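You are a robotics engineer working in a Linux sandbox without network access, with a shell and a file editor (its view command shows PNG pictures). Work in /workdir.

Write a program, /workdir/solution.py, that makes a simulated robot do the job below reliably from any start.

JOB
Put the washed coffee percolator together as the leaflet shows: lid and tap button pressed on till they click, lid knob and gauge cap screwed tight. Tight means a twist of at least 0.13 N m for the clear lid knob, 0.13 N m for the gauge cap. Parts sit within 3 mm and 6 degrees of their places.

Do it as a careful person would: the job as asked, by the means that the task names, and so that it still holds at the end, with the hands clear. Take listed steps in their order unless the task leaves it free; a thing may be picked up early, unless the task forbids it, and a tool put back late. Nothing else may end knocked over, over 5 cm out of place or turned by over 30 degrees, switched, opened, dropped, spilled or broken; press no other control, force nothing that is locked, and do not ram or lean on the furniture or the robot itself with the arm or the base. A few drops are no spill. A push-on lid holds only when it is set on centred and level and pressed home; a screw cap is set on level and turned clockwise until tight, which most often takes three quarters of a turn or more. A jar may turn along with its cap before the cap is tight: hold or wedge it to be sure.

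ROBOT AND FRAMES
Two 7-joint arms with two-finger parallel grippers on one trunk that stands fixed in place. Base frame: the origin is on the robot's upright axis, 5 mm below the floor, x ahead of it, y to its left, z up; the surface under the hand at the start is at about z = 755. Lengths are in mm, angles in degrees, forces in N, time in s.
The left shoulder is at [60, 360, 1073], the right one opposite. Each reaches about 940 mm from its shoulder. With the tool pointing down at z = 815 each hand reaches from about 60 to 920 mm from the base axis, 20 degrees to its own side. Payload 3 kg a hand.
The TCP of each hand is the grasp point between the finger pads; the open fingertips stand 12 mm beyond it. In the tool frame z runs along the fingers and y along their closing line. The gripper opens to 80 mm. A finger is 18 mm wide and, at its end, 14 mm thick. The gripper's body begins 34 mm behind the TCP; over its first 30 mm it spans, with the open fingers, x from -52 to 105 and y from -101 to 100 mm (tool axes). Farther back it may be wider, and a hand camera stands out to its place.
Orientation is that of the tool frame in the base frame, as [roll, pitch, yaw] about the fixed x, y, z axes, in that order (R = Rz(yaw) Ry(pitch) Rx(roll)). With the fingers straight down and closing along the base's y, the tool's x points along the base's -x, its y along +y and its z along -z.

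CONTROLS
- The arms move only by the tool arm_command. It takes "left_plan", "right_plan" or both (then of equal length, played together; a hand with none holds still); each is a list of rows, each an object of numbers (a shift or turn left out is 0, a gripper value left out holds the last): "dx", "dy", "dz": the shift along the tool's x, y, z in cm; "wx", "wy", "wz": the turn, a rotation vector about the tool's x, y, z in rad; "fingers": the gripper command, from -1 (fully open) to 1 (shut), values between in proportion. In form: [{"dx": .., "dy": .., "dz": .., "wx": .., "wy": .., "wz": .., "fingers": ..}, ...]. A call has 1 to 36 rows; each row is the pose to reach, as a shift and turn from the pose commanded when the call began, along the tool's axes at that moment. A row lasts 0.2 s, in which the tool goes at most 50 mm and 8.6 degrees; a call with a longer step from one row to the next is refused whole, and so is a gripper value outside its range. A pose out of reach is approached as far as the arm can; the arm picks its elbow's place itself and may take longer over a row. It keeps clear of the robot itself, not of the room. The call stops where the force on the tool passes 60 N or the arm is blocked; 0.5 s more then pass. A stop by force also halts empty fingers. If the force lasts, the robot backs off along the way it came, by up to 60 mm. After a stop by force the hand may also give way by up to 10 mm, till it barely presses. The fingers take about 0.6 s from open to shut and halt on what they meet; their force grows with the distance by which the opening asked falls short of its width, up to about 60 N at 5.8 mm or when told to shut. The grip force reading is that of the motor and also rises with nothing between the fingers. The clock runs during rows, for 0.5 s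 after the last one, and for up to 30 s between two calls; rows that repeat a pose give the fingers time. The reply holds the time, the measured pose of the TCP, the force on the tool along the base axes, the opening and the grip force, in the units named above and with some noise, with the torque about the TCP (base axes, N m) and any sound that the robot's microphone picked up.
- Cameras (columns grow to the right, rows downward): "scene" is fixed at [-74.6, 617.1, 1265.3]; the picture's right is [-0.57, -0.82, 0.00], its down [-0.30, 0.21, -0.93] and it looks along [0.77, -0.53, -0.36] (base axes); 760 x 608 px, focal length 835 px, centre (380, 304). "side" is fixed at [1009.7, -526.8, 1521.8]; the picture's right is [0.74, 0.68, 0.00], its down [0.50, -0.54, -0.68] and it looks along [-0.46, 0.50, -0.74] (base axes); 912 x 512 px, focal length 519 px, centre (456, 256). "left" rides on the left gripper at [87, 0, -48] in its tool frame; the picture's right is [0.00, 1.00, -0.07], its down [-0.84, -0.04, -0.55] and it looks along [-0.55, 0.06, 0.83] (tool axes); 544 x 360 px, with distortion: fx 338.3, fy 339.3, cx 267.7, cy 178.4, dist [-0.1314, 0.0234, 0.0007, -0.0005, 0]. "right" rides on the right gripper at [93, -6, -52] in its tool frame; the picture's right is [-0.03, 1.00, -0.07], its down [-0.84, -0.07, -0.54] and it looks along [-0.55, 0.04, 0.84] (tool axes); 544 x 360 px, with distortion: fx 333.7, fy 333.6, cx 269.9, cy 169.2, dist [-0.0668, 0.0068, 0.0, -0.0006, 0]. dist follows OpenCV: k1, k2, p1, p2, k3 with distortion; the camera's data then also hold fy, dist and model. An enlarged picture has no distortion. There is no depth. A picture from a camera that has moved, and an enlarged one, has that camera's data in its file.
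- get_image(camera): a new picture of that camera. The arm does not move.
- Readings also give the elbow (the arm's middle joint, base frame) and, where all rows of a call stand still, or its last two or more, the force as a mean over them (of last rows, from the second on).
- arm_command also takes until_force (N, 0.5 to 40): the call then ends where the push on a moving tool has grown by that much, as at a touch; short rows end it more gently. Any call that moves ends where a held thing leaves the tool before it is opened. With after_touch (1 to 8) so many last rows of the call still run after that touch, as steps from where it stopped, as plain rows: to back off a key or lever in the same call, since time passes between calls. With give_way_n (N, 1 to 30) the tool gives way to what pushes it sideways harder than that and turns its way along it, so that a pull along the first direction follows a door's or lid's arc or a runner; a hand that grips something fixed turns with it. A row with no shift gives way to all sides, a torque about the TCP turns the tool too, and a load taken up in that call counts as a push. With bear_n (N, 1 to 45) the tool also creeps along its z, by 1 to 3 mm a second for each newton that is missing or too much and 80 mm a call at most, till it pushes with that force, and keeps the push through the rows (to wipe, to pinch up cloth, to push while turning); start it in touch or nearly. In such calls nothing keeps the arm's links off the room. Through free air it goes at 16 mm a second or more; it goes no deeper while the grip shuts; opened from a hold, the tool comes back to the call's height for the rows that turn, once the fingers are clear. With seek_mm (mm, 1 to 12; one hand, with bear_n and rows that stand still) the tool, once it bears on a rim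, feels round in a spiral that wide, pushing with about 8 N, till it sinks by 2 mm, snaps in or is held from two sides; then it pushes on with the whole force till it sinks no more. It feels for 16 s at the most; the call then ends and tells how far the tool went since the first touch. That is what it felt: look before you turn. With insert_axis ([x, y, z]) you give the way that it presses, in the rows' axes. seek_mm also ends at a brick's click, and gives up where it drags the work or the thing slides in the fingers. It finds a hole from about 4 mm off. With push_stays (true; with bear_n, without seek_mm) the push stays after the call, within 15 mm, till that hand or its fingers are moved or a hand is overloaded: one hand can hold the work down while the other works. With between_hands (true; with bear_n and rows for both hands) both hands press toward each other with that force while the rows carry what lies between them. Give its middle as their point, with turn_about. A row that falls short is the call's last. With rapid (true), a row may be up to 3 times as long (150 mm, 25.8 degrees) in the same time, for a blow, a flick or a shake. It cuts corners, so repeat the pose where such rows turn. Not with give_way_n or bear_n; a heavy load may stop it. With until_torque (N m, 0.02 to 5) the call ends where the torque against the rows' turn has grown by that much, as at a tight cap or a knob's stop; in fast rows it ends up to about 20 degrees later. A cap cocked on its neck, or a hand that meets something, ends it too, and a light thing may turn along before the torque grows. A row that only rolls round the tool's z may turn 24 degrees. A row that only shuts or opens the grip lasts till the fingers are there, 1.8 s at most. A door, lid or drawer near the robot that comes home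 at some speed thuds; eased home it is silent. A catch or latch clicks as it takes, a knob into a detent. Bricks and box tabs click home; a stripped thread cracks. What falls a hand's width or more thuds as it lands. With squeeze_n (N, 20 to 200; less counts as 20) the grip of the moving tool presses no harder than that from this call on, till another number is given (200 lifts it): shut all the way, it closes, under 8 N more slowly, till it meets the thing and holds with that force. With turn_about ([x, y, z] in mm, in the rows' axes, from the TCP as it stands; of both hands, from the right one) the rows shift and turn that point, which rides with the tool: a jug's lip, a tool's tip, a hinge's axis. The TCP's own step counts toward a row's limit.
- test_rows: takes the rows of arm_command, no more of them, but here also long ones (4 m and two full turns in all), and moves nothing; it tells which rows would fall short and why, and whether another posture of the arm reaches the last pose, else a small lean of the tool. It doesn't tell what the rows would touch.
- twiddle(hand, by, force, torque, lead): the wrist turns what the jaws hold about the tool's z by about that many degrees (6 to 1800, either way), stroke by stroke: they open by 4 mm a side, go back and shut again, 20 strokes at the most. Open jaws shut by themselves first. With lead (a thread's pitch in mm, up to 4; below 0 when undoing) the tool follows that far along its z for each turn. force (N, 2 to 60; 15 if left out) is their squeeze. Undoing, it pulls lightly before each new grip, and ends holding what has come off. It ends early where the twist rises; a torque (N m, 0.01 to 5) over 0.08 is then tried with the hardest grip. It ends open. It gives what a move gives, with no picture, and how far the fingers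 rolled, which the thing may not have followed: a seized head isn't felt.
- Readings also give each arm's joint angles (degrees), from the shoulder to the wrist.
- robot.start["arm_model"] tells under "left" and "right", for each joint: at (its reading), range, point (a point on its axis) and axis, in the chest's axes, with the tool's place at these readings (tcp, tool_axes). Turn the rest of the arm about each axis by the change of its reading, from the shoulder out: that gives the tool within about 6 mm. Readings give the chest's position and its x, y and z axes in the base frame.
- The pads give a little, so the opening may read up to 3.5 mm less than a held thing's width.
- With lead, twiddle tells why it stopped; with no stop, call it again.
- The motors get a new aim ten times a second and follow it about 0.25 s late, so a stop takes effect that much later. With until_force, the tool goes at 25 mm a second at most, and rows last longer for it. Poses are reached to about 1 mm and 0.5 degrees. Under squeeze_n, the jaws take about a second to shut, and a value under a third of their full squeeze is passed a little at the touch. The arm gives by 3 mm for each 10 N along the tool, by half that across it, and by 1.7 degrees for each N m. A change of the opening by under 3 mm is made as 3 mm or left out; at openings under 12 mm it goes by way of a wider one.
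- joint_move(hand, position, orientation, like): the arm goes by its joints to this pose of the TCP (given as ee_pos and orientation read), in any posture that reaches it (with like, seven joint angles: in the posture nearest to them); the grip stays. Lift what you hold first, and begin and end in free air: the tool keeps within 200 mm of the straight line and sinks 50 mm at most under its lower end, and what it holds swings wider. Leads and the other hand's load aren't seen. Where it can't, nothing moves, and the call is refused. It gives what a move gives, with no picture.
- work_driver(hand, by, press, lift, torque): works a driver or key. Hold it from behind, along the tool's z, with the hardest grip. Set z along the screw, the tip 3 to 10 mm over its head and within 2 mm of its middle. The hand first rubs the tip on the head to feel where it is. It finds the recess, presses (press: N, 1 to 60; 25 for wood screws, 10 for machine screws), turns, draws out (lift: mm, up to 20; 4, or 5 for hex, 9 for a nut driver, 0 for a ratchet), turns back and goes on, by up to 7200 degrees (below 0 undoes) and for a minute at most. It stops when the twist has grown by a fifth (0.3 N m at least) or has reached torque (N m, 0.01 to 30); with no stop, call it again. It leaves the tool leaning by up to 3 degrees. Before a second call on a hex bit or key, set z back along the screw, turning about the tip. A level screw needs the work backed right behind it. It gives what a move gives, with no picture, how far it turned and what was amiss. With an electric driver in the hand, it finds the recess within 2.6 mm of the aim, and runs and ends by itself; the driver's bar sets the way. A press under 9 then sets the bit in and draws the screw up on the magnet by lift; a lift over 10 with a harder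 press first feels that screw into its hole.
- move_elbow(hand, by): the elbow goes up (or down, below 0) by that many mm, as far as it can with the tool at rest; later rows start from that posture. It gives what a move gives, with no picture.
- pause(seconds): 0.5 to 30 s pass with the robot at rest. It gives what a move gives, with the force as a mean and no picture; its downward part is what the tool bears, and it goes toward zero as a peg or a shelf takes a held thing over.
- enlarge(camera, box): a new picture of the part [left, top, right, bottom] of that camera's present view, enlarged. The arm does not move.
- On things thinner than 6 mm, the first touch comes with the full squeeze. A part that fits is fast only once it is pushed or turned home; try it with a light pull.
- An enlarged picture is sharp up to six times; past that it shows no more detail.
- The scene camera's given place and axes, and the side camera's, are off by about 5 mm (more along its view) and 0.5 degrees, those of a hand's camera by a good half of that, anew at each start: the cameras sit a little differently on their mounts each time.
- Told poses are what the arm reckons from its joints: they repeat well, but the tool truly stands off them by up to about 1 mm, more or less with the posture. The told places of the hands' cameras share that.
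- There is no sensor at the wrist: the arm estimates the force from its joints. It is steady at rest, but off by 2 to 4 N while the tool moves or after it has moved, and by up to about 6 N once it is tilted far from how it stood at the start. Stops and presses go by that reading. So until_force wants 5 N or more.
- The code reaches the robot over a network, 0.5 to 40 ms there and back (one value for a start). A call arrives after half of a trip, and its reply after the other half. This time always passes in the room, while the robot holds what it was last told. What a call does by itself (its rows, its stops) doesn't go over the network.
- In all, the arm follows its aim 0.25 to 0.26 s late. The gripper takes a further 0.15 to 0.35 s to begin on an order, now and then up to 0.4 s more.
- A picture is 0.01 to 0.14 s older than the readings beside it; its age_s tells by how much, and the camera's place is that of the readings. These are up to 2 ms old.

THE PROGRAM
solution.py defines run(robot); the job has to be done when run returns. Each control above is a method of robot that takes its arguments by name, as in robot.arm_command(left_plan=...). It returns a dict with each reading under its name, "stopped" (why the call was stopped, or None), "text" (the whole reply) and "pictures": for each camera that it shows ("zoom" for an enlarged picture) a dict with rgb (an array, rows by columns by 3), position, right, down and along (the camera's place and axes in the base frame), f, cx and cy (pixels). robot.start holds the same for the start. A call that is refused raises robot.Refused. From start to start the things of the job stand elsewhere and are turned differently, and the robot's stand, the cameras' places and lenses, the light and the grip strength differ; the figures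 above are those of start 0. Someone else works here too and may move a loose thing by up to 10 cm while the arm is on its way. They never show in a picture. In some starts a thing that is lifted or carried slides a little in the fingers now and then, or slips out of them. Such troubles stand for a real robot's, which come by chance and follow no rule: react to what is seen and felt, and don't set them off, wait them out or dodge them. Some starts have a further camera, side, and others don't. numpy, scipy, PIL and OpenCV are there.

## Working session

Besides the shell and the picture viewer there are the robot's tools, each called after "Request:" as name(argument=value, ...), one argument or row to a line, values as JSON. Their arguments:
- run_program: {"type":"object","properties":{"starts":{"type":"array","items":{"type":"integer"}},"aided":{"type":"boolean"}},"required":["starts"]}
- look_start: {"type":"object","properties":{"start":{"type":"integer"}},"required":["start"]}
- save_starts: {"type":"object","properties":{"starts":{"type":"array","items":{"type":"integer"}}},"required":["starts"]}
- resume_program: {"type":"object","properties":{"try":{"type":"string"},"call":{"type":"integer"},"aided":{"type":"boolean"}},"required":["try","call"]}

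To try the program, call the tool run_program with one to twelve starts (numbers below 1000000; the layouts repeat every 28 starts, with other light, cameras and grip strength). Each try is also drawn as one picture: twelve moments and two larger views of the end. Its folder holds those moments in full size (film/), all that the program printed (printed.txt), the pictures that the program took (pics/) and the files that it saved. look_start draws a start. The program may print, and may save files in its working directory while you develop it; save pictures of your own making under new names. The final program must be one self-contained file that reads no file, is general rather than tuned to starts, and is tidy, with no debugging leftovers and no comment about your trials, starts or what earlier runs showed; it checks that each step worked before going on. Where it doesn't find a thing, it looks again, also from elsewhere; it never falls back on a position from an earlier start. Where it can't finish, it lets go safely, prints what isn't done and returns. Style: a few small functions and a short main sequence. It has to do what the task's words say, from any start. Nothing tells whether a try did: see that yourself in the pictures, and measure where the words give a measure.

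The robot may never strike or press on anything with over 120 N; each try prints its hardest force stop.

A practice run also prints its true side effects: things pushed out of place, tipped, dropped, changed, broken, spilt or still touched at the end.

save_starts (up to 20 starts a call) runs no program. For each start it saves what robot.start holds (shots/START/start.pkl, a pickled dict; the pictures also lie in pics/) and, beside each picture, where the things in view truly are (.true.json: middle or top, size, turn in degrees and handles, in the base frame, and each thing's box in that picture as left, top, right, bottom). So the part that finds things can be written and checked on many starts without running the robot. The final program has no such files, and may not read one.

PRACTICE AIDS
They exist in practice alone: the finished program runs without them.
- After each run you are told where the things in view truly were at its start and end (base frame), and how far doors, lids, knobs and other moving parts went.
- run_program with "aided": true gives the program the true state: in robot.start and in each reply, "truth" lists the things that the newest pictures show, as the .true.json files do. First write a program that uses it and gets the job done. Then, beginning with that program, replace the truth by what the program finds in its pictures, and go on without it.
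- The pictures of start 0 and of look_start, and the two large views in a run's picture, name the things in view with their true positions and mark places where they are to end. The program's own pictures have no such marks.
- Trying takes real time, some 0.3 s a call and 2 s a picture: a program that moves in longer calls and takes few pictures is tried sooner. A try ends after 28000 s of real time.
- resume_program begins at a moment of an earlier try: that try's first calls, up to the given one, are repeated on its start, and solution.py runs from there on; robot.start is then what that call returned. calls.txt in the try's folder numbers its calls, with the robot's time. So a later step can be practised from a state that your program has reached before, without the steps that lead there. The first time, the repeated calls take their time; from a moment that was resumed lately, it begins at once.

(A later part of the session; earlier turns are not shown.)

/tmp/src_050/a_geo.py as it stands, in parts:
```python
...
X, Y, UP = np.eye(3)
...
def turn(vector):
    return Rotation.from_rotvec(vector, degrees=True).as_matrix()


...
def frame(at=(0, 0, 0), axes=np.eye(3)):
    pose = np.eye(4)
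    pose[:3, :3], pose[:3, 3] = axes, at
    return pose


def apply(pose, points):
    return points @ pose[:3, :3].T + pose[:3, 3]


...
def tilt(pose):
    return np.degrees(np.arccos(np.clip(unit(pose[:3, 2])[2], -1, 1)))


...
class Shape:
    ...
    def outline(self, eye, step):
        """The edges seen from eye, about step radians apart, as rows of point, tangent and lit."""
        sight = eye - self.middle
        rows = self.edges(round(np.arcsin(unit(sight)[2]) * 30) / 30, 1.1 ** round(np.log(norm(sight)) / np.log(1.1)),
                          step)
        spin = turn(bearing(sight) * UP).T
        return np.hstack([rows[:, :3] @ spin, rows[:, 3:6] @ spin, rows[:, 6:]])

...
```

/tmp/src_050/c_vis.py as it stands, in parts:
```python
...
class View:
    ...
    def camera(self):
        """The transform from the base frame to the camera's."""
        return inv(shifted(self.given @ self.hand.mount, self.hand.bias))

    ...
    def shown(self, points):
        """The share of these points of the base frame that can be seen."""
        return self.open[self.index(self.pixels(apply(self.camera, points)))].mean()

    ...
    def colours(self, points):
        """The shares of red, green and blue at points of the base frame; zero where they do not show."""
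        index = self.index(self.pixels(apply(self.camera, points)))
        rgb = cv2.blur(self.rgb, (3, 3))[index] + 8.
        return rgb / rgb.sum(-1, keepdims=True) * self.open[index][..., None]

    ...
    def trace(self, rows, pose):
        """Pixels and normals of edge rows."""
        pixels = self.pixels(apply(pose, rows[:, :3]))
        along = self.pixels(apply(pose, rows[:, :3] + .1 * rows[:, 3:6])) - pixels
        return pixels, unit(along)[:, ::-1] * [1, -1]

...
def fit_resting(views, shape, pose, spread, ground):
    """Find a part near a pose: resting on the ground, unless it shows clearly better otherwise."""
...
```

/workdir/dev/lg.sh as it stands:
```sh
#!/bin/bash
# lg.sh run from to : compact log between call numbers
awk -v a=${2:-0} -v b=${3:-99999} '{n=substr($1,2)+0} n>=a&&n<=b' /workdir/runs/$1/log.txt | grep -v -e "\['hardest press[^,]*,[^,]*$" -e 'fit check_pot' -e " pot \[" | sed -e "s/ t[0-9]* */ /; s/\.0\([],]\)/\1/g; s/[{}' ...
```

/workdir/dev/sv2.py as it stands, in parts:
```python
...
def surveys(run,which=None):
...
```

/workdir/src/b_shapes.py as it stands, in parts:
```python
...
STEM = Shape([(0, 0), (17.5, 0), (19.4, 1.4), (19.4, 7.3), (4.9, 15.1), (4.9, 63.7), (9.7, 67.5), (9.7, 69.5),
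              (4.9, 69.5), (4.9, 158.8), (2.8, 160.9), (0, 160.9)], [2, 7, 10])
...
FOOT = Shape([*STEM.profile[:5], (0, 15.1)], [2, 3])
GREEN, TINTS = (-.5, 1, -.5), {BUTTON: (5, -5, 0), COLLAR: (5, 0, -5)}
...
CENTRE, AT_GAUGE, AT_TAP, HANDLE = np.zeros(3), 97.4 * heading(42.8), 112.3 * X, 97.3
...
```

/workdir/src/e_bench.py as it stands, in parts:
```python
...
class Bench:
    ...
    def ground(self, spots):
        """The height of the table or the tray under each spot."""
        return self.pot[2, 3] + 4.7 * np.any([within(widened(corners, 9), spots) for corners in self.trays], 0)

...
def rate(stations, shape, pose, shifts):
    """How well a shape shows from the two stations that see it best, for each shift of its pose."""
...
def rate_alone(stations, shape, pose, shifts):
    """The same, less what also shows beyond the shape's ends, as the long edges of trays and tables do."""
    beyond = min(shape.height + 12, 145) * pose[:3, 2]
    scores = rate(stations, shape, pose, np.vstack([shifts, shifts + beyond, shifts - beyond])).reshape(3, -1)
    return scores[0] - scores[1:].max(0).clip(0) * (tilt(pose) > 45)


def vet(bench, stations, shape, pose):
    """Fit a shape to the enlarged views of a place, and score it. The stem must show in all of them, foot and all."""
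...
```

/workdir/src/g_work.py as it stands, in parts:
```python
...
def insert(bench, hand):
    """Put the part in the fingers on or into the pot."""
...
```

Request:
run_program(
  starts=[140,141,142,144,145,146,147,149,150,151,153,160],
  aided=true,
)

```text
start 140: the program ran to its end; ended at 1001 s after 659 calls; force stops 0; side effects: none; picture: runs/053_start140/film.png
truly, at the start (base frame, mm): coffee percolator middle [643.0, 19.0, 856.0], turned -103.0 degrees; pump stem middle [598.0, 340.0, 838.0], turned 171.0 degrees; basket spring middle [502.0, 253.0, 770.0], turned 120.0 degrees; brass collar middle [724.0, 253.0, 765.0], turned -82.0 degrees; coffee basket middle [626.0, 245.0, 781.0], turned -14.0 degrees; spreader plate middle [755.0, 350.0, 769.0], turned -16.0 degrees; gauge tube middle [666.0, -297.0, 823.0], turned 17.0 degrees; percolator lid middle [775.0, -223.0, 776.0], turned -179.0 degrees; clear lid knob middle [641.0, -216.0, 774.0], turned -79.0 degrees; gauge cap middle [596.0, -239.0, 773.0], turned -122.0 degrees; tap button middle [632.0, -287.0, 771.0], turned 14.0 degrees; green parts tray middle [634.0, 311.0, 763.0], turned -87.0 degrees; coffee percolator leaflet middle [883.0, 41.0, 1042.0], turned -84.0 degrees; green parts tray middle [718.0, -239.0, 767.0], turned -73.0 degrees; mash mill crank middle [1055.0, 150.0, 1070.0], turned to -0.0 degrees (shut 0.0, open 360.0)
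truly, at the end (base frame, mm): coffee percolator middle [654.0, 13.0, 856.0], turned -77.0 degrees; pump stem middle [678.0, 18.0, 876.0], turned 135.0 degrees; basket spring middle [679.0, 18.0, 875.0], turned -142.0 degrees; brass collar middle [679.0, 18.0, 888.0], turned -158.0 degrees; coffee basket middle [679.0, 18.0, 914.0], turned 0.0 degrees; spreader plate middle [679.0, 18.0, 943.0], turned -145.0 degrees; gauge tube middle [624.0, -59.0, 877.0], turned 40.0 degrees; percolator lid middle [678.0, 18.0, 964.0], turned -122.0 degrees; clear lid knob middle [678.0, 18.0, 987.0], turned 8.0 degrees; gauge cap middle [624.0, -59.0, 933.0], turned 59.0 degrees; tap button middle [572.0, -5.0, 837.0], turned -83.0 degrees; coffee percolator leaflet middle [883.0, 41.0, 1042.0], turned -84.0 degrees
truly, parts that move: mash mill crank turns from 0 (shut) to 360 (open) degrees: -0 at the start, -0 to -0 on the way, -0 at the end; cheese grater crank turns from 0 (shut) to 360 (open) degrees: -0 at the start, -0 to -0 on the way, -0 at the end
The percolator is put together.
t 1001.3 calls 659 cpu 173

start 141: the program ran to its end; ended at 946 s after 615 calls; force stops 0; side effects: none; picture: runs/053_start141/film.png
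truly, at the start (base frame, mm): coffee percolator middle [633.0, 146.0, 844.0], turned -77.0 degrees; pump stem middle [616.0, 359.0, 826.0], turned 7.0 degrees; basket spring middle [649.0, 320.0, 756.0], turned 97.0 degrees; brass collar middle [504.0, 475.0, 751.0], turned -65.0 degrees; coffee basket middle [480.0, 338.0, 767.0], turned -115.0 degrees; spreader plate middle [678.0, 475.0, 757.0], turned -145.0 degrees; gauge tube middle [570.0, -155.0, 811.0], turned 62.0 degrees; percolator lid middle [725.0, -54.0, 762.0], turned 123.0 degrees; clear lid knob middle [591.0, -30.0, 760.0], turned 149.0 degrees; gauge cap middle [538.0, -139.0, 759.0], turned -157.0 degrees; tap button middle [535.0, -56.0, 757.0], turned -54.0 degrees; green parts tray middle [648.0, -83.0, 753.0], turned -85.0 degrees; green parts tray middle [556.0, 412.0, 748.0], turned -84.0 degrees; coffee percolator leaflet middle [834.0, 197.0, 1028.0], turned -83.0 degrees
truly, at the end (base frame, mm): coffee percolator middle [634.0, 147.0, 844.0], turned -80.0 degrees; pump stem middle [658.0, 151.0, 865.0], turned -11.0 degrees; basket spring middle [658.0, 151.0, 864.0], turned 81.0 degrees; brass collar middle [658.0, 152.0, 878.0], turned -9.0 degrees; coffee basket middle [659.0, 151.0, 904.0], turned -14.0 degrees; spreader plate middle [658.0, 151.0, 934.0], turned 141.0 degrees; gauge tube middle [600.0, 75.0, 866.0], turned 86.0 degrees; percolator lid middle [658.0, 152.0, 956.0], turned 40.0 degrees; clear lid knob middle [658.0, 152.0, 979.0], turned 98.0 degrees; gauge cap middle [600.0, 75.0, 924.0], turned 4.0 degrees; tap button middle [549.0, 132.0, 825.0], turned 154.0 degrees; coffee percolator leaflet middle [834.0, 197.0, 1028.0], turned -83.0 degrees
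truly, parts that move: mash mill crank turns from 0 (shut) to 360 (open) degrees: -0 at the start, -0 to -0 on the way, -0 at the end
The percolator is put together.
t 945.8 calls 615 cpu 161

start 142: the simulator could not run this start; take another

start 144: the program ran to its end; ended at 1099 s after 688 calls; force stops 0; side effects: none; picture: runs/053_start144/film.png
truly, at the start (base frame, mm): coffee percolator middle [472.0, -65.0, 856.0], turned -90.0 degrees; pump stem middle [667.0, -329.0, 837.0], turned -154.0 degrees; basket spring middle [460.0, -243.0, 768.0], turned 110.0 degrees; brass collar middle [552.0, -381.0, 763.0], turned -80.0 degrees; coffee basket middle [550.0, -255.0, 779.0], turned 178.0 degrees; spreader plate middle [459.0, -350.0, 767.0], turned 130.0 degrees; gauge tube middle [634.0, 277.0, 823.0], turned -27.0 degrees; percolator lid middle [456.0, 229.0, 774.0], turned -135.0 degrees; clear lid knob middle [589.0, 159.0, 772.0], turned 123.0 degrees; gauge cap middle [669.0, 194.0, 771.0], turned 62.0 degrees; tap button middle [638.0, 140.0, 769.0], turned -109.0 degrees; coffee percolator leaflet middle [761.0, -59.0, 1040.0], turned -95.0 degrees; green parts tray middle [544.0, -328.0, 760.0], turned 79.0 degrees; green parts tray middle [551.0, 216.0, 765.0], turned 72.0 degrees; cheese grater crank middle [923.0, -356.0, 1061.0], turned to -0.0 degrees (shut 0.0, open 360.0); cheese bowl middle [917.0, -464.0, 912.0], turned -131.0 degrees
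truly, at the end (base frame, mm): coffee percolator middle [480.0, -65.0, 856.0], turned -88.0 degrees; pump stem middle [505.0, -65.0, 876.0], turned -91.0 degrees; brass collar middle [505.0, -66.0, 890.0], turned -150.0 degrees; coffee basket middle [505.0, -64.0, 916.0], turned -74.0 degrees; spreader plate middle [505.0, -64.0, 945.0], turned 58.0 degrees; gauge tube middle [437.0, -132.0, 878.0], turned -70.0 degrees; percolator lid middle [505.0, -64.0, 968.0], turned -74.0 degrees; clear lid knob middle [505.0, -64.0, 991.0], turned 30.0 degrees; gauge cap middle [437.0, -132.0, 935.0], turned -91.0 degrees; tap button middle [394.0, -68.0, 837.0], turned -103.0 degrees
truly, parts that move: cheese grater crank turns from 0 (shut) to 360 (open) degrees: -0 at the start, -0 to -0 on the way, -0 at the end; mash mill crank turns from 0 (shut) to 360 (open) degrees: -0 at the start, -0 to -0 on the way, -0 at the end; citrus press lever turns from 0 (shut) to 80 (open) degrees: -0 at the start, -0 to -0 on the way, -0 at the end
Trouble: stopped in row 8 (left hand): the arm was blocked; the commanded pose is now the measured one
The percolator is put together.
t 1099.4 calls 688 cpu 187

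start 145: the program ran to its end; ended at 997 s after 646 calls; force stops 0; side effects: none; picture: runs/053_start145/film.png
truly, at the start (base frame, mm): coffee percolator middle [583.0, 12.0, 848.0], turned -99.0 degrees; pump stem middle [648.0, 381.0, 829.0], turned 163.0 degrees; basket spring middle [528.0, 220.0, 759.0], turned -141.0 degrees; brass collar middle [511.0, 395.0, 754.0], turned 54.0 degrees; coffee basket middle [621.0, 286.0, 771.0], turned 130.0 degrees; spreader plate middle [739.0, 305.0, 758.0], turned -56.0 degrees; gauge tube middle [502.0, -347.0, 815.0], turned 131.0 degrees; percolator lid middle [645.0, -267.0, 766.0], turned 11.0 degrees; clear lid knob middle [508.0, -217.0, 764.0], turned -140.0 degrees; gauge cap middle [448.0, -328.0, 763.0], turned -108.0 degrees; tap button middle [443.0, -214.0, 760.0], turned 140.0 degrees; coffee percolator leaflet middle [846.0, -4.0, 1031.0], turned -93.0 degrees; green parts tray middle [635.0, 295.0, 752.0], turned -99.0 degrees; green parts tray middle [576.0, -291.0, 757.0], turned -93.0 degrees
truly, at the end (base frame, mm): coffee percolator middle [600.0, 5.0, 848.0], turned -90.0 degrees; pump stem middle [626.0, 5.0, 869.0], turned 120.0 degrees; basket spring middle [627.0, 6.0, 868.0], turned -123.0 degrees; brass collar middle [626.0, 5.0, 882.0], turned 101.0 degrees; coffee basket middle [626.0, 6.0, 908.0], turned 103.0 degrees; spreader plate middle [625.0, 5.0, 938.0], turned -92.0 degrees; gauge tube middle [554.0, -61.0, 870.0], turned 169.0 degrees; percolator lid middle [625.0, 5.0, 960.0], turned 26.0 degrees; clear lid knob middle [625.0, 5.0, 983.0], turned 26.0 degrees; gauge cap middle [554.0, -60.0, 927.0], turned 62.0 degrees; tap button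 middle [513.0, 5.0, 829.0], turned -37.0 degrees
truly, parts that move: mash mill crank turns from 0 (shut) to 360 (open) degrees: -0 at the start, -0 to -0 on the way, -0 at the end
The percolator is put together.
t 996.8 calls 646 cpu 170

start 146: the program ran to its end; ended at 306 s after 189 calls; force stops 0; side effects: none; picture: runs/053_start146/film.png
truly, at the start (base frame, mm): coffee percolator middle [723.0, 96.0, 855.0], turned -69.0 degrees; pump stem middle [731.0, 411.0, 775.0], turned 117.0 degrees; basket spring middle [807.0, 254.0, 768.0], turned 84.0 degrees; brass collar middle [604.0, 292.0, 764.0], turned 93.0 degrees; coffee basket middle [686.0, 288.0, 780.0], turned -83.0 degrees; spreader plate middle [725.0, 424.0, 771.0], turned 17.0 degrees; gauge tube middle [720.0, -219.0, 822.0], turned 3.0 degrees; percolator lid middle [827.0, -161.0, 775.0], turned -3.0 degrees; clear lid knob middle [728.0, -100.0, 773.0], turned -19.0 degrees; gauge cap middle [655.0, -212.0, 772.0], turned -58.0 degrees; tap button middle [645.0, -127.0, 770.0], turned -169.0 degrees; green parts tray middle [689.0, 341.0, 761.0], turned -83.0 degrees; green parts tray middle [776.0, -166.0, 766.0], turned -86.0 degrees
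truly, at the end (base frame, mm): coffee percolator middle [723.0, 96.0, 855.0], turned -69.0 degrees; pump stem middle [729.0, 404.0, 771.0], turned 131.0 degrees; basket spring middle [807.0, 254.0, 768.0], turned 84.0 degrees; brass collar middle [604.0, 292.0, 764.0], turned 93.0 degrees; coffee basket middle [686.0, 288.0, 780.0], turned -83.0 degrees; spreader plate middle [718.0, 418.0, 768.0], turned 11.0 degrees; gauge tube middle [720.0, -219.0, 822.0], turned 3.0 degrees; percolator lid middle [827.0, -161.0, 775.0], turned -3.0 degrees; clear lid knob middle [728.0, -100.0, 773.0], turned -19.0 degrees; gauge cap middle [655.0, -212.0, 772.0], turned -58.0 degrees; tap button middle [645.0, -127.0, 770.0], turned -169.0 degrees
truly, parts that move: mash mill crank turns from 0 (shut) to 360 (open) degrees: -0 at the start, -0 to -0 on the way, -0 at the end
Trouble: the fingers missed the pump stem
Trouble: the pump stem is not to be seen
Trouble: the pump stem is not to be seen
Trouble: the pump stem is not to be seen
Trouble: the pump stem is not to be seen
too many attempts
t 305.9 calls 189 cpu 664

start 147: the program ran to its end; ended at 1062 s after 660 calls; force stops 0; side effects: none; picture: runs/053_start147/film.png
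truly, at the start (base frame, mm): coffee percolator middle [591.0, -7.0, 852.0], turned -102.0 degrees; pump stem middle [577.0, -189.0, 833.0], turned 59.0 degrees; basket spring middle [519.0, -393.0, 763.0], turned -96.0 degrees; brass collar middle [763.0, -354.0, 758.0], turned -64.0 degrees; coffee basket middle [587.0, -315.0, 774.0], turned 75.0 degrees; spreader plate middle [701.0, -210.0, 762.0], turned -85.0 degrees; gauge tube middle [545.0, 175.0, 819.0], turned 71.0 degrees; percolator lid middle [687.0, 282.0, 769.0], turned 0.0 degrees; clear lid knob middle [540.0, 321.0, 767.0], turned 104.0 degrees; gauge cap middle [512.0, 173.0, 767.0], turned 39.0 degrees; tap button middle [476.0, 260.0, 764.0], turned -146.0 degrees; green parts tray middle [613.0, -271.0, 755.0], turned -85.0 degrees; green parts tray middle [616.0, 238.0, 760.0], turned -85.0 degrees; coffee percolator leaflet middle [841.0, -24.0, 1035.0], turned -94.0 degrees
truly, at the end (base frame, mm): coffee percolator middle [603.0, -16.0, 852.0], turned -93.0 degrees; pump stem middle [628.0, -16.0, 873.0], turned 69.0 degrees; basket spring middle [629.0, -17.0, 872.0], turned -159.0 degrees; brass collar middle [628.0, -16.0, 887.0], turned 5.0 degrees; coffee basket middle [628.0, -16.0, 913.0], turned 103.0 degrees; spreader plate middle [628.0, -16.0, 943.0], turned -9.0 degrees; gauge tube middle [554.0, -79.0, 874.0], turned 32.0 degrees; percolator lid middle [628.0, -17.0, 965.0], turned -50.0 degrees; clear lid knob middle [628.0, -17.0, 989.0], turned -33.0 degrees; gauge cap middle [554.0, -79.0, 932.0], turned -10.0 degrees; tap button middle [516.0, -12.0, 833.0], turned 21.0 degrees
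truly, parts that move: mash mill crank turns from 0 (shut) to 360 (open) degrees: -0 at the start, -0 to -0 on the way, -0 at the end
The percolator is put together.
t 1062.4 calls 660 cpu 153

start 149: the program ran to its end; ended at 1032 s after 634 calls; force stops 0; side effects: none; picture: runs/053_start149/film.png
truly, at the start (base frame, mm): coffee percolator middle [574.0, 142.0, 845.0], turned -103.0 degrees; pump stem middle [670.0, -207.0, 826.0], turned -50.0 degrees; basket spring middle [752.0, -26.0, 756.0], turned -142.0 degrees; brass collar middle [764.0, -207.0, 751.0], turned -33.0 degrees; coffee basket middle [670.0, -90.0, 767.0], turned 155.0 degrees; spreader plate middle [553.0, -107.0, 755.0], turned -155.0 degrees; gauge tube middle [685.0, 456.0, 811.0], turned 12.0 degrees; percolator lid middle [537.0, 385.0, 762.0], turned -167.0 degrees; clear lid knob middle [673.0, 341.0, 760.0], turned -26.0 degrees; gauge cap middle [716.0, 472.0, 759.0], turned 171.0 degrees; tap button middle [741.0, 388.0, 757.0], turned 102.0 degrees; coffee percolator leaflet middle [865.0, 150.0, 1027.0], turned -88.0 degrees; green parts tray middle [673.0, -128.0, 748.0], turned 98.0 degrees; green parts tray middle [628.0, 404.0, 753.0], turned 101.0 degrees
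truly, at the end (base frame, mm): coffee percolator middle [577.0, 148.0, 845.0], turned -94.0 degrees; pump stem middle [603.0, 146.0, 865.0], turned -52.0 degrees; basket spring middle [603.0, 146.0, 864.0], turned -66.0 degrees; brass collar middle [604.0, 146.0, 879.0], turned -19.0 degrees; coffee basket middle [604.0, 146.0, 905.0], turned 168.0 degrees; spreader plate middle [603.0, 146.0, 935.0], turned -70.0 degrees; gauge tube middle [526.0, 86.0, 866.0], turned -65.0 degrees; percolator lid middle [602.0, 146.0, 957.0], turned -127.0 degrees; clear lid knob middle [602.0, 146.0, 981.0], turned -17.0 degrees; gauge cap middle [526.0, 86.0, 924.0], turned -166.0 degrees; tap button middle [491.0, 155.0, 825.0], turned 114.0 degrees
truly, parts that move: mash mill crank turns from 0 (shut) to 360 (open) degrees: -0 at the start, -0 to -0 on the way, -0 at the end
The percolator is put together.
t 1031.5 calls 634 cpu 166

start 150: the program ran to its end; ended at 1004 s after 677 calls; force stops 0; side effects: none; picture: runs/053_start150/film.png
truly, at the start (base frame, mm): coffee percolator middle [686.0, 61.0, 855.0], turned -89.0 degrees; pump stem middle [756.0, 241.0, 837.0], turned 132.0 degrees; basket spring middle [555.0, 250.0, 769.0], turned -23.0 degrees; brass collar middle [772.0, 382.0, 764.0], turned -26.0 degrees; coffee basket middle [648.0, 263.0, 780.0], turned -108.0 degrees; spreader plate middle [661.0, 379.0, 768.0], turned 161.0 degrees; gauge tube middle [543.0, -276.0, 823.0], turned 72.0 degrees; percolator lid middle [700.0, -189.0, 775.0], turned -135.0 degrees; clear lid knob middle [572.0, -152.0, 773.0], turned 27.0 degrees; gauge cap middle [500.0, -221.0, 772.0], turned -168.0 degrees; tap button middle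 [492.0, -116.0, 770.0], turned 109.0 degrees; green parts tray middle [620.0, -203.0, 766.0], turned -101.0 degrees; green parts tray middle [665.0, 307.0, 762.0], turned -93.0 degrees; coffee percolator leaflet middle [883.0, 34.0, 1041.0], turned -95.0 degrees
truly, at the end (base frame, mm): coffee percolator middle [685.0, 57.0, 855.0], turned -84.0 degrees; pump stem middle [710.0, 60.0, 875.0], turned 36.0 degrees; basket spring middle [710.0, 60.0, 874.0], turned -94.0 degrees; brass collar middle [710.0, 60.0, 888.0], turned -6.0 degrees; coffee basket middle [710.0, 60.0, 913.0], turned -116.0 degrees; spreader plate middle [710.0, 60.0, 942.0], turned 162.0 degrees; gauge tube middle [648.0, -12.0, 876.0], turned 75.0 degrees; percolator lid middle [709.0, 59.0, 964.0], turned -115.0 degrees; clear lid knob middle [709.0, 59.0, 987.0], turned -33.0 degrees; gauge cap middle [648.0, -12.0, 932.0], turned -119.0 degrees; tap button middle [601.0, 47.0, 836.0], turned -66.0 degrees; coffee percolator leaflet middle [883.0, 34.0, 1041.0], turned -95.0 degrees; green parts tray middle [620.0, -203.0, 766.0], turned -101.0 degrees
truly, parts that move: mash mill crank turns from 0 (shut) to 360 (open) degrees: -0 at the start, -0 to -0 on the way, -0 at the end
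The percolator is put together.
t 1004.1 calls 677 cpu 155

start 151: the simulator could not run this start; take another

start 153: the program ran to its end; ended at 1026 s after 662 calls; force stops 0; side effects: none; picture: runs/053_start153/film.png
truly, at the start (base frame, mm): coffee percolator middle [744.0, 99.0, 863.0], turned -101.0 degrees; pump stem middle [789.0, -106.0, 844.0], turned -133.0 degrees; basket spring middle [612.0, 196.0, 768.0], turned -156.0 degrees; brass collar middle [635.0, -137.0, 768.0], turned 168.0 degrees; coffee basket middle [806.0, -231.0, 784.0], turned -101.0 degrees; spreader plate middle [870.0, -132.0, 772.0], turned -81.0 degrees; gauge tube middle [701.0, 277.0, 829.0], turned -104.0 degrees; percolator lid middle [844.0, 365.0, 780.0], turned -5.0 degrees; clear lid knob middle [724.0, 415.0, 778.0], turned -66.0 degrees; gauge cap middle [618.0, 326.0, 777.0], turned -126.0 degrees; tap button middle [645.0, 395.0, 774.0], turned -164.0 degrees; green parts tray middle [773.0, -175.0, 765.0], turned -88.0 degrees
truly, at the end (base frame, mm): coffee percolator middle [751.0, 87.0, 863.0], turned -95.0 degrees; pump stem middle [776.0, 86.0, 883.0], turned -165.0 degrees; basket spring middle [776.0, 87.0, 882.0], turned -116.0 degrees; brass collar middle [775.0, 87.0, 897.0], turned 103.0 degrees; coffee basket middle [776.0, 87.0, 923.0], turned -134.0 degrees; spreader plate middle [775.0, 86.0, 953.0], turned -72.0 degrees; gauge tube middle [699.0, 25.0, 884.0], turned -156.0 degrees; percolator lid middle [776.0, 85.0, 975.0], turned -56.0 degrees; clear lid knob middle [776.0, 85.0, 999.0], turned 28.0 degrees; gauge cap middle [700.0, 26.0, 943.0], turned 131.0 degrees; tap button middle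 [664.0, 94.0, 843.0], turned -59.0 degrees
truly, parts that move: mash mill crank turns from 0 (shut) to 360 (open) degrees: -0 at the start, -0 to -0 on the way, -0 at the end; cheese grater crank turns from 0 (shut) to 360 (open) degrees: -0 at the start, -0 to -0 on the way, -0 at the end
The percolator is put together.
t 1025.7 calls 662 cpu 187

start 160: the program ran to its end; ended at 848 s after 379 calls; force stops 4, the hardest at 74 N; side effects: perk base hangs over the edge; picture: runs/053_start160/film.png
truly, at the start (base frame, mm): coffee percolator middle [579.0, -131.0, 864.0], turned -109.0 degrees; pump stem middle [586.0, 204.0, 845.0], turned 170.0 degrees; basket spring middle [719.0, -142.0, 767.0], turned 117.0 degrees; brass collar middle [548.0, 145.0, 767.0], turned 156.0 degrees; coffee basket middle [672.0, 92.0, 784.0], turned -138.0 degrees; spreader plate middle [673.0, 225.0, 771.0], turned 76.0 degrees; gauge tube middle [499.0, -460.0, 830.0], turned 20.0 degrees; percolator lid middle [669.0, -415.0, 779.0], turned -47.0 degrees; clear lid knob middle [559.0, -346.0, 777.0], turned 86.0 degrees; gauge cap middle [461.0, -424.0, 776.0], turned 49.0 degrees; tap button middle [481.0, -307.0, 773.0], turned -120.0 degrees; coffee percolator leaflet middle [846.0, -157.0, 1043.0], turned -97.0 degrees; green parts tray middle [676.0, 158.0, 764.0], turned -92.0 degrees; green parts tray middle [601.0, -406.0, 769.0], turned -107.0 degrees
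truly, at the end (base frame, mm): 
truly, parts that move: mash mill crank turns from 0 (shut) to 360 (open) degrees: -0 at the start, -0 to -0 on the way, -0 at the end; citrus press lever turns from 0 (shut) to 80 (open) degrees: -0 at the start, -0 to -0 on the way, -0 at the end
Trouble: something is in the way of the basket spring
Trouble: stopped in row 6 (right hand): the force on the tool passed its limit at 60 N (the readings are from after the stop); the commanded pose is now the measured one
Trouble: stopped in row 10 (right hand): the force on the tool passed its limit at 60 N (the readings are from after the stop); the commanded pose is now the measured one
Trouble: the basket spring cannot be reached safely
Trouble: stopped in row 4 (right hand): the force on the tool passed its limit at 60 N (the readings are from after the stop); the commanded pose is now the measured one
too many attempts
t 847.6 calls 379 cpu 717
```

```bash
cd /workdir; W=190 N=60 dev/lg.sh 053_start146 25 130 | grep -v "search \(LID\|BASK\|TUBE\|BUTT\|KNOB\|COLL\|CAP\|SOCK\|SPRI\)"; grep -B8 -A3 "blocked" runs/053_start144/log.txt | cut -c1-220 | head -24
```

```text
#30 == pump stem 
#58 search STEM 0.01 [731. -99. 845.] tilt 2 true [731 411 775] tilt 93 z[746 803]
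#58 search STEM 0.09 [730. 411. 778.] tilt 90 true [731 411 775] tilt 93 z[746 803]
#58 search SPREADER 0.25 [726. 423. 768.] tilt 0 true [725 424 771] tilt 5 z[757 784]
#58 plan_pick left risk 18.28 [672.68 383.56 780.71] [25.24 0. 0.] up [0. 0. 236.]
#58 remedies [(3.1 move_ p stem) (8.0 move_ plate) (5.6 g [-84 -71]) (5.6 g [-11 -64]) (5.6 g [73 -61]) (5.6 g [-108 -19]) (5.6 g [-47 -17]) (15.1 g [-121 -70]) (15.1 g [-40 -69]) (15.1 g [2
#58 plan_pick left risk 1.63 [672.68 383.56 780.71] [25.24 0. 0.] up [0. 0. 236.]
#64 fit take_hold STEM [0.43 0.4] d [-0.86 0.39 -3.02] at [729.4 411.1 774.7] tilt 93.2 true [731 411 775] tilt 93 z[746 803]
#64 fit take_hold STEM [0.39 0.34] d [-1.46 0.05 -0.02] at [728.8 410.8 777.7] tilt 90.7 true [731 411 775] tilt 93 z[746 803]
#66 left force: 6 [670.9 383.9 779.2] yaw 25 F [1.3 -1 0.6] Tz -0.01 w 16.2 
#70 left squeeze_n: 60 [671.3 383.9 780.3] yaw 24 F [0.6 -1.6 2.2] Tz -0.04 w 0.0 
#70 !! TROUBLE the fingers missed the pump stem @ [fetch move_aside pick take_hold confirm] true [733 412 785] tilt 84 z[751 819]
#73 == pump stem again
#101 search STEM 0.04 [722. -229. 836.] tilt 0 true [729 404 771] tilt 95 z[738 805]
#101 search STEM 0.02 [614. -217. 772.] tilt 96 true [729 404 771] tilt 95 z[738 805]
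#101 search SPREADER 0.22 [718. 418. 768.] tilt 0 true [718 418 768] tilt 0 z[759 776]
#101 !! TROUBLE the pump stem is not to be seen @ [need] true [729 404 771] tilt 95 z[738 805]
#102 == pump stem again
#130 search STEM 0.02 [731. -99. 840.] tilt 2 true [729 404 771] tilt 95 z[738 805]
#130 search STEM 0.02 [752. 419. 788.] tilt 82 true [729 404 771] tilt 95 z[738 805]
#130 search SPREADER 0.25 [718. 418. 768.] tilt 0 true [718 418 768] tilt 0 z[759 776]
#130 !! TROUBLE the pump stem is not to be seen @ [need] true [729 404 771] tilt 95 z[738 805]
#579 t932  done true [438.0, -133.0, 935.0] tilt 0 z[922.0, 948.0] yaw -89.0
#579 t932 == tap button 
#582 t934  fit check_pot RIM [0.16 0.25] d [ 4.57 -0.05  0.  ] at [508.9 -63.3 958.6] tilt 0.0 
#582 t934  fit check_pot COVER [0.62 0.59] d [-0.01 -0.15  0.  ] at [504.3 -63.4 968. ] tilt 0.0 
#582 t934  pot [504.34 -63.39 753.01] S 0.986 face -176.0 true [503.97 -63.25] 753.0 -176.0
#582 t934   plan_pick left risk 1.57 [638.5  140.33 775.68] [15. 16. -0.] up [  0.   0. 291.]
#588 t948  fit take_hold BUTTON [0.83 0.73] d [-1.13 -0.01  0.1 ] at [637.4 140.3 769. ] tilt 1.1 true [636.0, 140.0, 769.0] tilt 0 z[758.0, 780.0] yaw -109.0
#588 t948  fit take_hold BUTTON [0.81 0.7 ] d [-1.17 -0.03  0.19] at [637.3 140.3 768.9] tilt 0.0 true [636.0, 140.0, 769.0] tilt 0 z[758.0, 780.0] yaw -109.0
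#590 t952    left {'until_force': 6} [641.1 142.2 784.6] yaw 15 F [1.1, -0.6, -1.0] Tz 0.17 w 39.2 ['the left forearm leant on something, up to 53 N', 'stopped in row 8 (left hand): the arm was blocked; the commanded pos
#590 t952 !! TROUBLE stopped in row 8 (left hand): the arm was blocked; the commanded pose is now the measured one @ ['fetch', 'pick', 'take_hold', 'reach', 'feel'] true [636.0, 140.0, 769.0] tilt 0 z[758.0, 780.0] yaw -
#591 t953    left {} [641.2 141.8 785.2] yaw 15 F [0.5, -1.1, -0.7] Tz 0.05 w 51.0 ['the left forearm leant on something, up to 6 N']
#594 t960 == tap button again
#596 t960  fit check_pot RIM [0.16 0.25] d [4.68 0.16 0.  ] at [509.  -63.2 958.6] tilt 0.0 
```

```bash
cd /workdir && OMP_NUM_THREADS=1 python3 dev/fv.py 053_start146 64; ls runs/053_start146/pics | sed -n '1,200p' | tr '\n' ' ' | cut -c1-1500; grep -h "start 6\b" -r runs/051_start6/printed.txt; grep "STEM" runs/051_start6/log.txt | head -8 | cut -c1-200
```

```text
000_left.json 000_left.png 000_right.json 000_right.png 000_scene.json 000_scene.png 000_side.json 000_side.png 003_zoom.json 003_zoom.png 004_zoom.json 004_zoom.png 010_zoom.json 010_zoom.png 012_zoom.json 012_zoom.png 014_zoom.json 014_zoom.png 017_zoom.json 017_zoom.png 019_zoom.json 019_zoom.png 022_zoom.json 022_zoom.png 024_zoom.json 024_zoom.png 027_zoom.json 027_zoom.png 029_zoom.json 029_zoom.png 031_zoom.json 031_zoom.png 034_zoom.json 034_zoom.png 036_zoom.json 036_zoom.png 037_zoom.json 037_zoom.png 039_zoom.json 039_zoom.png 041_zoom.json 041_zoom.png 042_zoom.json 042_zoom.png 043_zoom.json 043_zoom.png 044_zoom.json 044_zoom.png 045_zoom.json 045_zoom.png 048_zoom.json 048_zoom.png 049_zoom.json 049_zoom.png 050_zoom.json 050_zoom.png 051_zoom.json 051_zoom.png 052_zoom.json 052_zoom.png 055_zoom.json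 055_zoom.png 056_zoom.json 056_zoom.png 057_zoom.json 057_zoom.png 058_zoom.json 058_zoom.png 059_zoom.json 059_zoom.png 062_zoom.json 062_zoom.png 063_zoom.json 063_zoom.png 064_zoom.json 064_zoom.png 065_zoom.json 065_zoom.png 066_zoom.json 066_zoom.png 074_zoom.json 074_zoom.png 076_zoom.json 076_zoom.png 088_zoom.json 088_zoom.png 089_zoom.json 089_zoom.png 092_zoom.json 092_zoom.png 093_zoom.json 093_zoom.png 094_zoom.json 094_zoom.png 095_zoom.json 095_zoom.png 096_zoom.json 096_zoom.png 098_zoom.json 098_zoom.png 099_zoom.json 099_zoom.png 100_zoom.json 100_zoom.png 101_zoom.json 101_zoom.png 102_zoom.json 102_zoom.png 106_zoom.json 106_zoom.png 107_zoom.js
#58 t59  search STEM 0.02 [ 722. -230.  835.] tilt 0 true [712.0, 403.0, 776.0] tilt 92 z[748.0, 803.0] yaw 108.0
#58 t59  search STEM 0.18 [711. 404. 776.] tilt 89 true [712.0, 403.0, 776.0] tilt 92 z[748.0, 803.0] yaw 108.0
#64 t99  fit take_hold STEM [0.51 0.35] d [-1.55  0.09 -1.51] at [709.4 404.1 774.5] tilt 92.4 true [712.0, 403.0, 776.0] tilt 92 z[748.0, 803.0] yaw 108.0
#64 t99  fit take_hold STEM [0.49 0.31] d [-2.63 -0.2   0.03] at [708.3 403.8 776.8] tilt 90.9 true [712.0, 403.0, 776.0] tilt 92 z[748.0, 803.0] yaw 108.0
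#80 t136  fit take_hold STEM [0.53 0.47] d [-5.3   5.64 -2.16] at [616.7 391.5 772.8] tilt 94.5 true [618.0, 391.0, 772.0] tilt 94 z[741.0, 804.0] yaw -56.0
#80 t136  fit take_hold STEM [0.5  0.46] d [-6.02  5.19  0.05] at [616. 391. 775.] tilt 90.9 true [618.0, 391.0, 772.0] tilt 94 z[741.0, 804.0] yaw -56.0
#97 t159  fit see_load STEM [0.37 0.34] d [-0.52  0.32 -0.06] at [ 745.1  104.2 1045.3] tilt 0.5 true [752.0, 108.0, 1047.0] tilt 1 z[969.0, 1125.0] yaw -111.0
#106 t177  fit shows_at STEM [0.77] d [-0.67  0.92 -0.35] at [744.6 104.6 872.8] tilt 0.0 true [745.0, 105.0, 875.0] tilt 0 z[797.0, 952.0] yaw -125.0
```

View /tmp/fv.png

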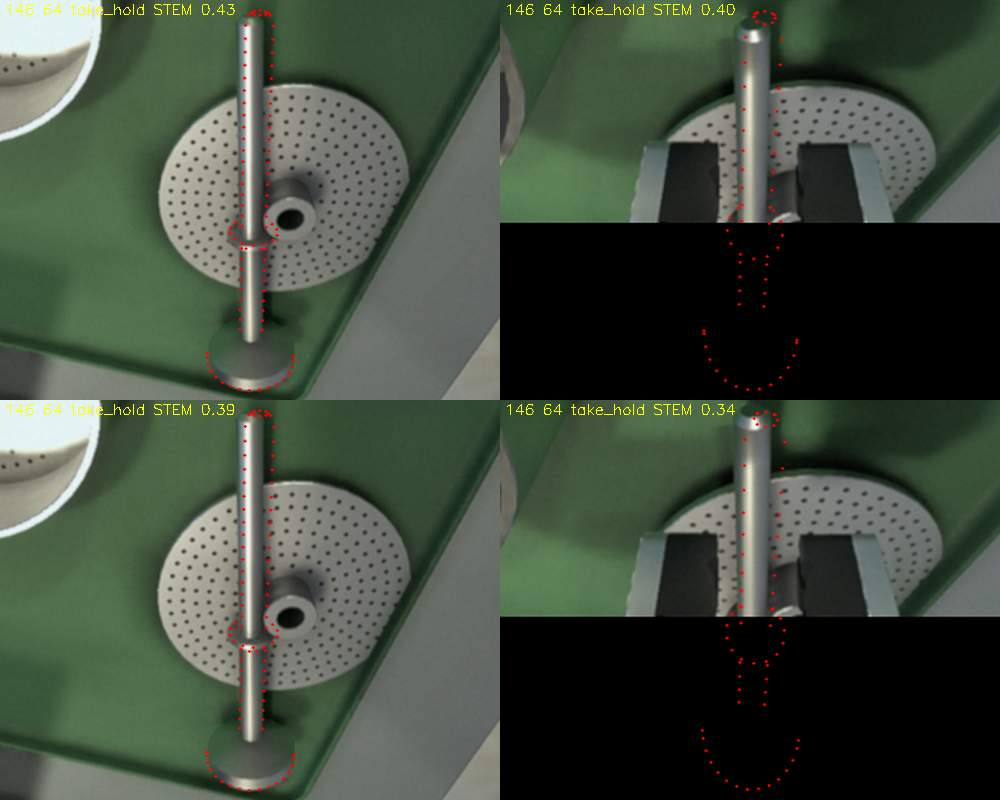

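```bash
cd /workdir; cat dev/sv2.py | head -40; python3 - <<'E'
import cv2,numpy as np
ims=[cv2.imread('/workdir/runs/053_start146/pics/%03d_zoom.png'%n) for n in(66,88,89,92)]
ims=[cv2.resize(i,(600,397)) for i in ims]
cv2.imwrite('/tmp/m.png',np.vstack([np.hstack(ims[:2]),np.hstack(ims[2:])]))
E
```

```text
"""all surveys of a logged run: yields bench, stations, truth"""
import sys; sys.path.insert(0,'/workdir/dev')
from sv import *
def surveys(run,which=None):
    S=sorted((int(f.split('state')[1][:-4]),f) for f in glob.glob('/workdir/runs/%s/state*.pkl'%run))
    L=open('/workdir/runs/%s/log.txt'%run).read()
    ends=sorted({int(n) for n in re.findall(r'#(\d+) t\d+ +search',L)})
    P=pictures(run); groups=[]; i=0
    while i+5<=len(P):
        if all(norm(np.subtract(P[i]['position'],p['position']))<2 for p in P[i:i+5]): groups.append(P[i:i+5]); i+=4
        i+=1
    for k,n in enumerate(ends):
        if which is not None and k not in which: continue
        f=[f for m,f in S if m<n][-1]; b=load(f.split('runs/')[1]); d=pickle.load(open(f,'rb'))
        b.middle=pickle.load(open(S[0][1],'rb'))['pot'][:3,3]; b.trays=pickle.load(open(S[1][1],'rb'))['trays']
        for h,(m,bias) in zip(b.hands,d['hands']): h.mount,h.bias=m,bias
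        stations=[]
        for j,g in enumerate(groups[4*k:4*k+4]):
            h=b.hands[j//2]; stations.append([View(dict(p,rgb=cv2.imread(p['file'])[...,::-1].copy()),h) for p in g])
            h.pose=stations[-1][0].given@inv(h.camera); h.width=80 if k==0 else 30; h.mask_fingers(*stations[-1])
        for view,cloud in product(sum(stations,[]),[*b.percolator(),b.leaflet]): view.cover(cloud)
        true={m[0]:(np.array(eval(m[1])),float(m[2])) for m in re.findall(r'#%d t\d+ +search (\w+) .*true (\[.*?\]) tilt (\d+)'%n,L)}
        yield b,stations,true
```

View /workdir/runs/053_start146/film.png

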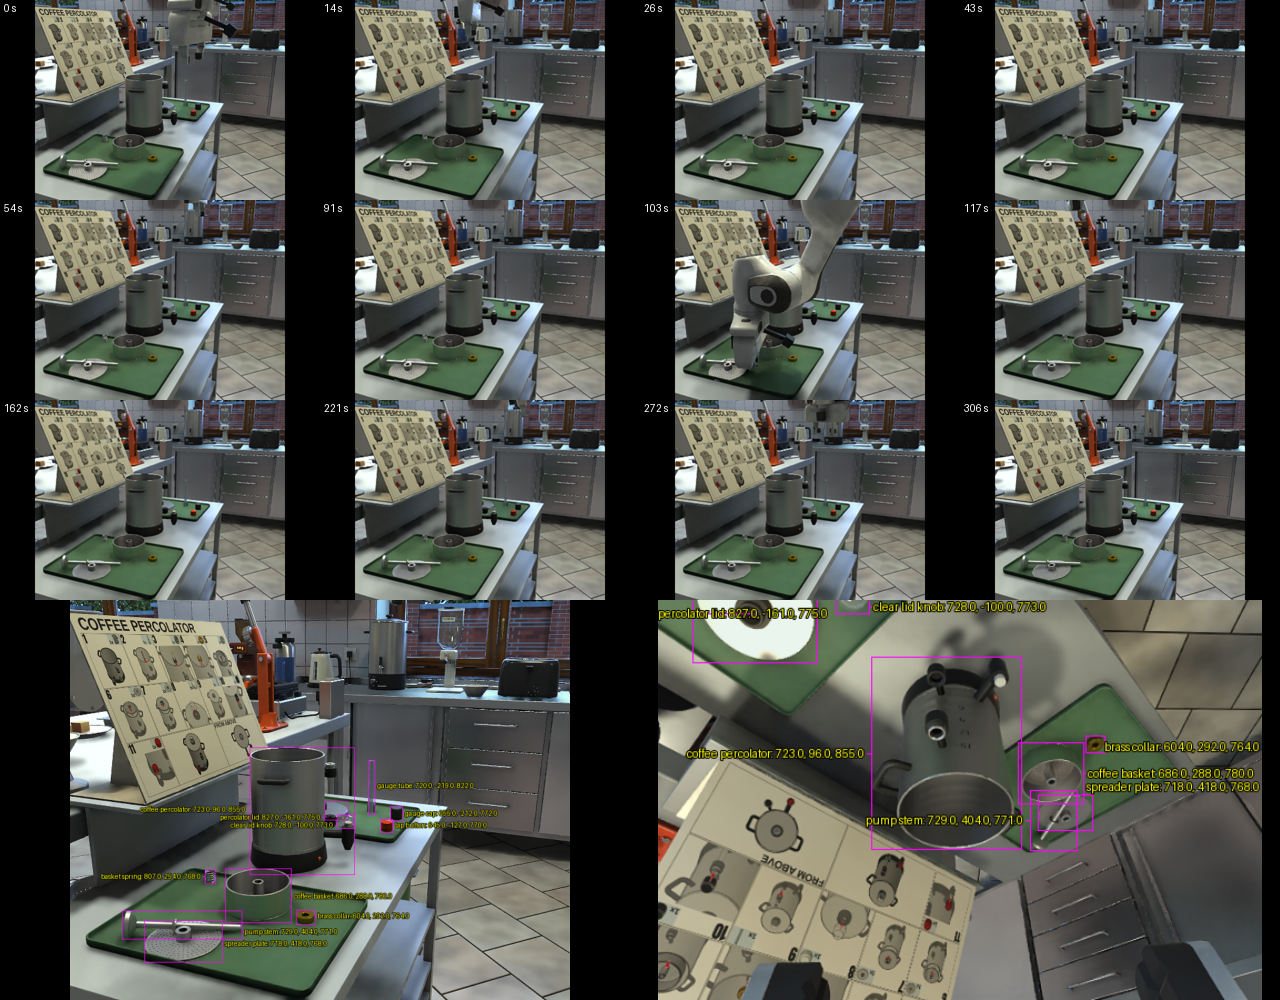

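```bash
cd /workdir && cat > /tmp/a.py <<'E'
import sys; sys.path.insert(0,'/workdir/dev')
from sv2 import *
import sv2
np.set_printoptions(precision=2, suppress=True, linewidth=200)
ims=[]
def draw(v,shape,pose,size=500):
    p=v.camera@pose; px=v.trace(v.outline(shape,p,7),p)[0]
    c=(px.max(0)+px.min(0))/2; h=(px.max(0)-px.min(0)).max()*.62+10
    k=size/2/h; M=np.array([[k,0,size/2-k*c[0]],[0,k,size*.4-k*c[1]]])
    im=cv2.warpAffine(v.rgb,M,(size,int(size*.8)),flags=cv2.INTER_CUBIC)
    for q in px: cv2.circle(im,tuple(np.int32((M@[*q,1])*16)),14,(255,0,0),-1,cv2.LINE_AA,4)
    return im
for b,st,true in surveys('053_start146',[1,2,3]):
    c=true['STEM'][0]
    ax=b.scale*turn((131+90)*UP)@turn(95.5*Y); pose=frame(c-ax@STEM.middle,ax)
    shares={v:v.shown(apply(pose,STEM.cloud)) for vs in st for v in vs[1:]}; shares={v:s for v,s in shares.items() if s>.2}
    p,f=fit_resting([*shares],STEM,pose,1.5,b.ground(pose[:3,3]))
    print('found',f,np.array([*shares.values()]),'alone',rate_alone(st,STEM,p,CENTRE[None]),'rate',rate(st,STEM,p,CENTRE[None]),'foot',rate(st,FOOT,p,CENTRE[None]),'coarse',rate_alone([v[:1] for v in st],STEM,p,CENTRE[None]),'vet',vet(b,st,STEM,pose)[0],apply(p,STEM.middle),tilt(p))
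    print(' green',[vs[0].colours(c[None])@GREEN for vs in st])
    ims+=[draw(v,STEM,p) for v in sorted(shares,key=shares.get)[-2:]]
cv2.imwrite('/tmp/fv.png',np.vstack([np.hstack(ims[k::2]) for k in (0,1)])[...,::-1])
E
OMP_NUM_THREADS=1 python3 /tmp/a.py
```

```text
found [0.44 0.63 0.41 0.48 0.47 0.42 0.16] [0.23 0.23 0.9  1.   0.51 1.   0.56] alone [0.29] rate [0.3] foot [0.16] coarse [0.3] vet 0.0919852417528813 [730.59 404.19 770.9 ] 94.17251885910434
 green [array([0.01]), array([0.01]), array([0.01]), array([0.])]
found [0.39 0.4  0.54 0.5 ] [0.63 0.71 0.29 0.95] alone [0.2] rate [0.2] foot [0.12] coarse [0.2] vet 0.06797426350742315 [727.95 405.58 771.01] 95.22521442936781
 green [array([0.01]), array([0.01]), array([0.]), array([0.])]
found [0.5  0.5  0.45 0.46 0.42 0.42 0.4  0.46] [0.95 0.64 0.74 0.68 0.68 0.88 0.67 0.58] alone [0.25] rate [0.26] foot [0.17] coarse [0.25] vet 0.10259640412376954 [728.84 405.21 770.94] 95.52232090517516
 green [array([0.01]), array([0.01]), array([0.]), array([0.])]
```

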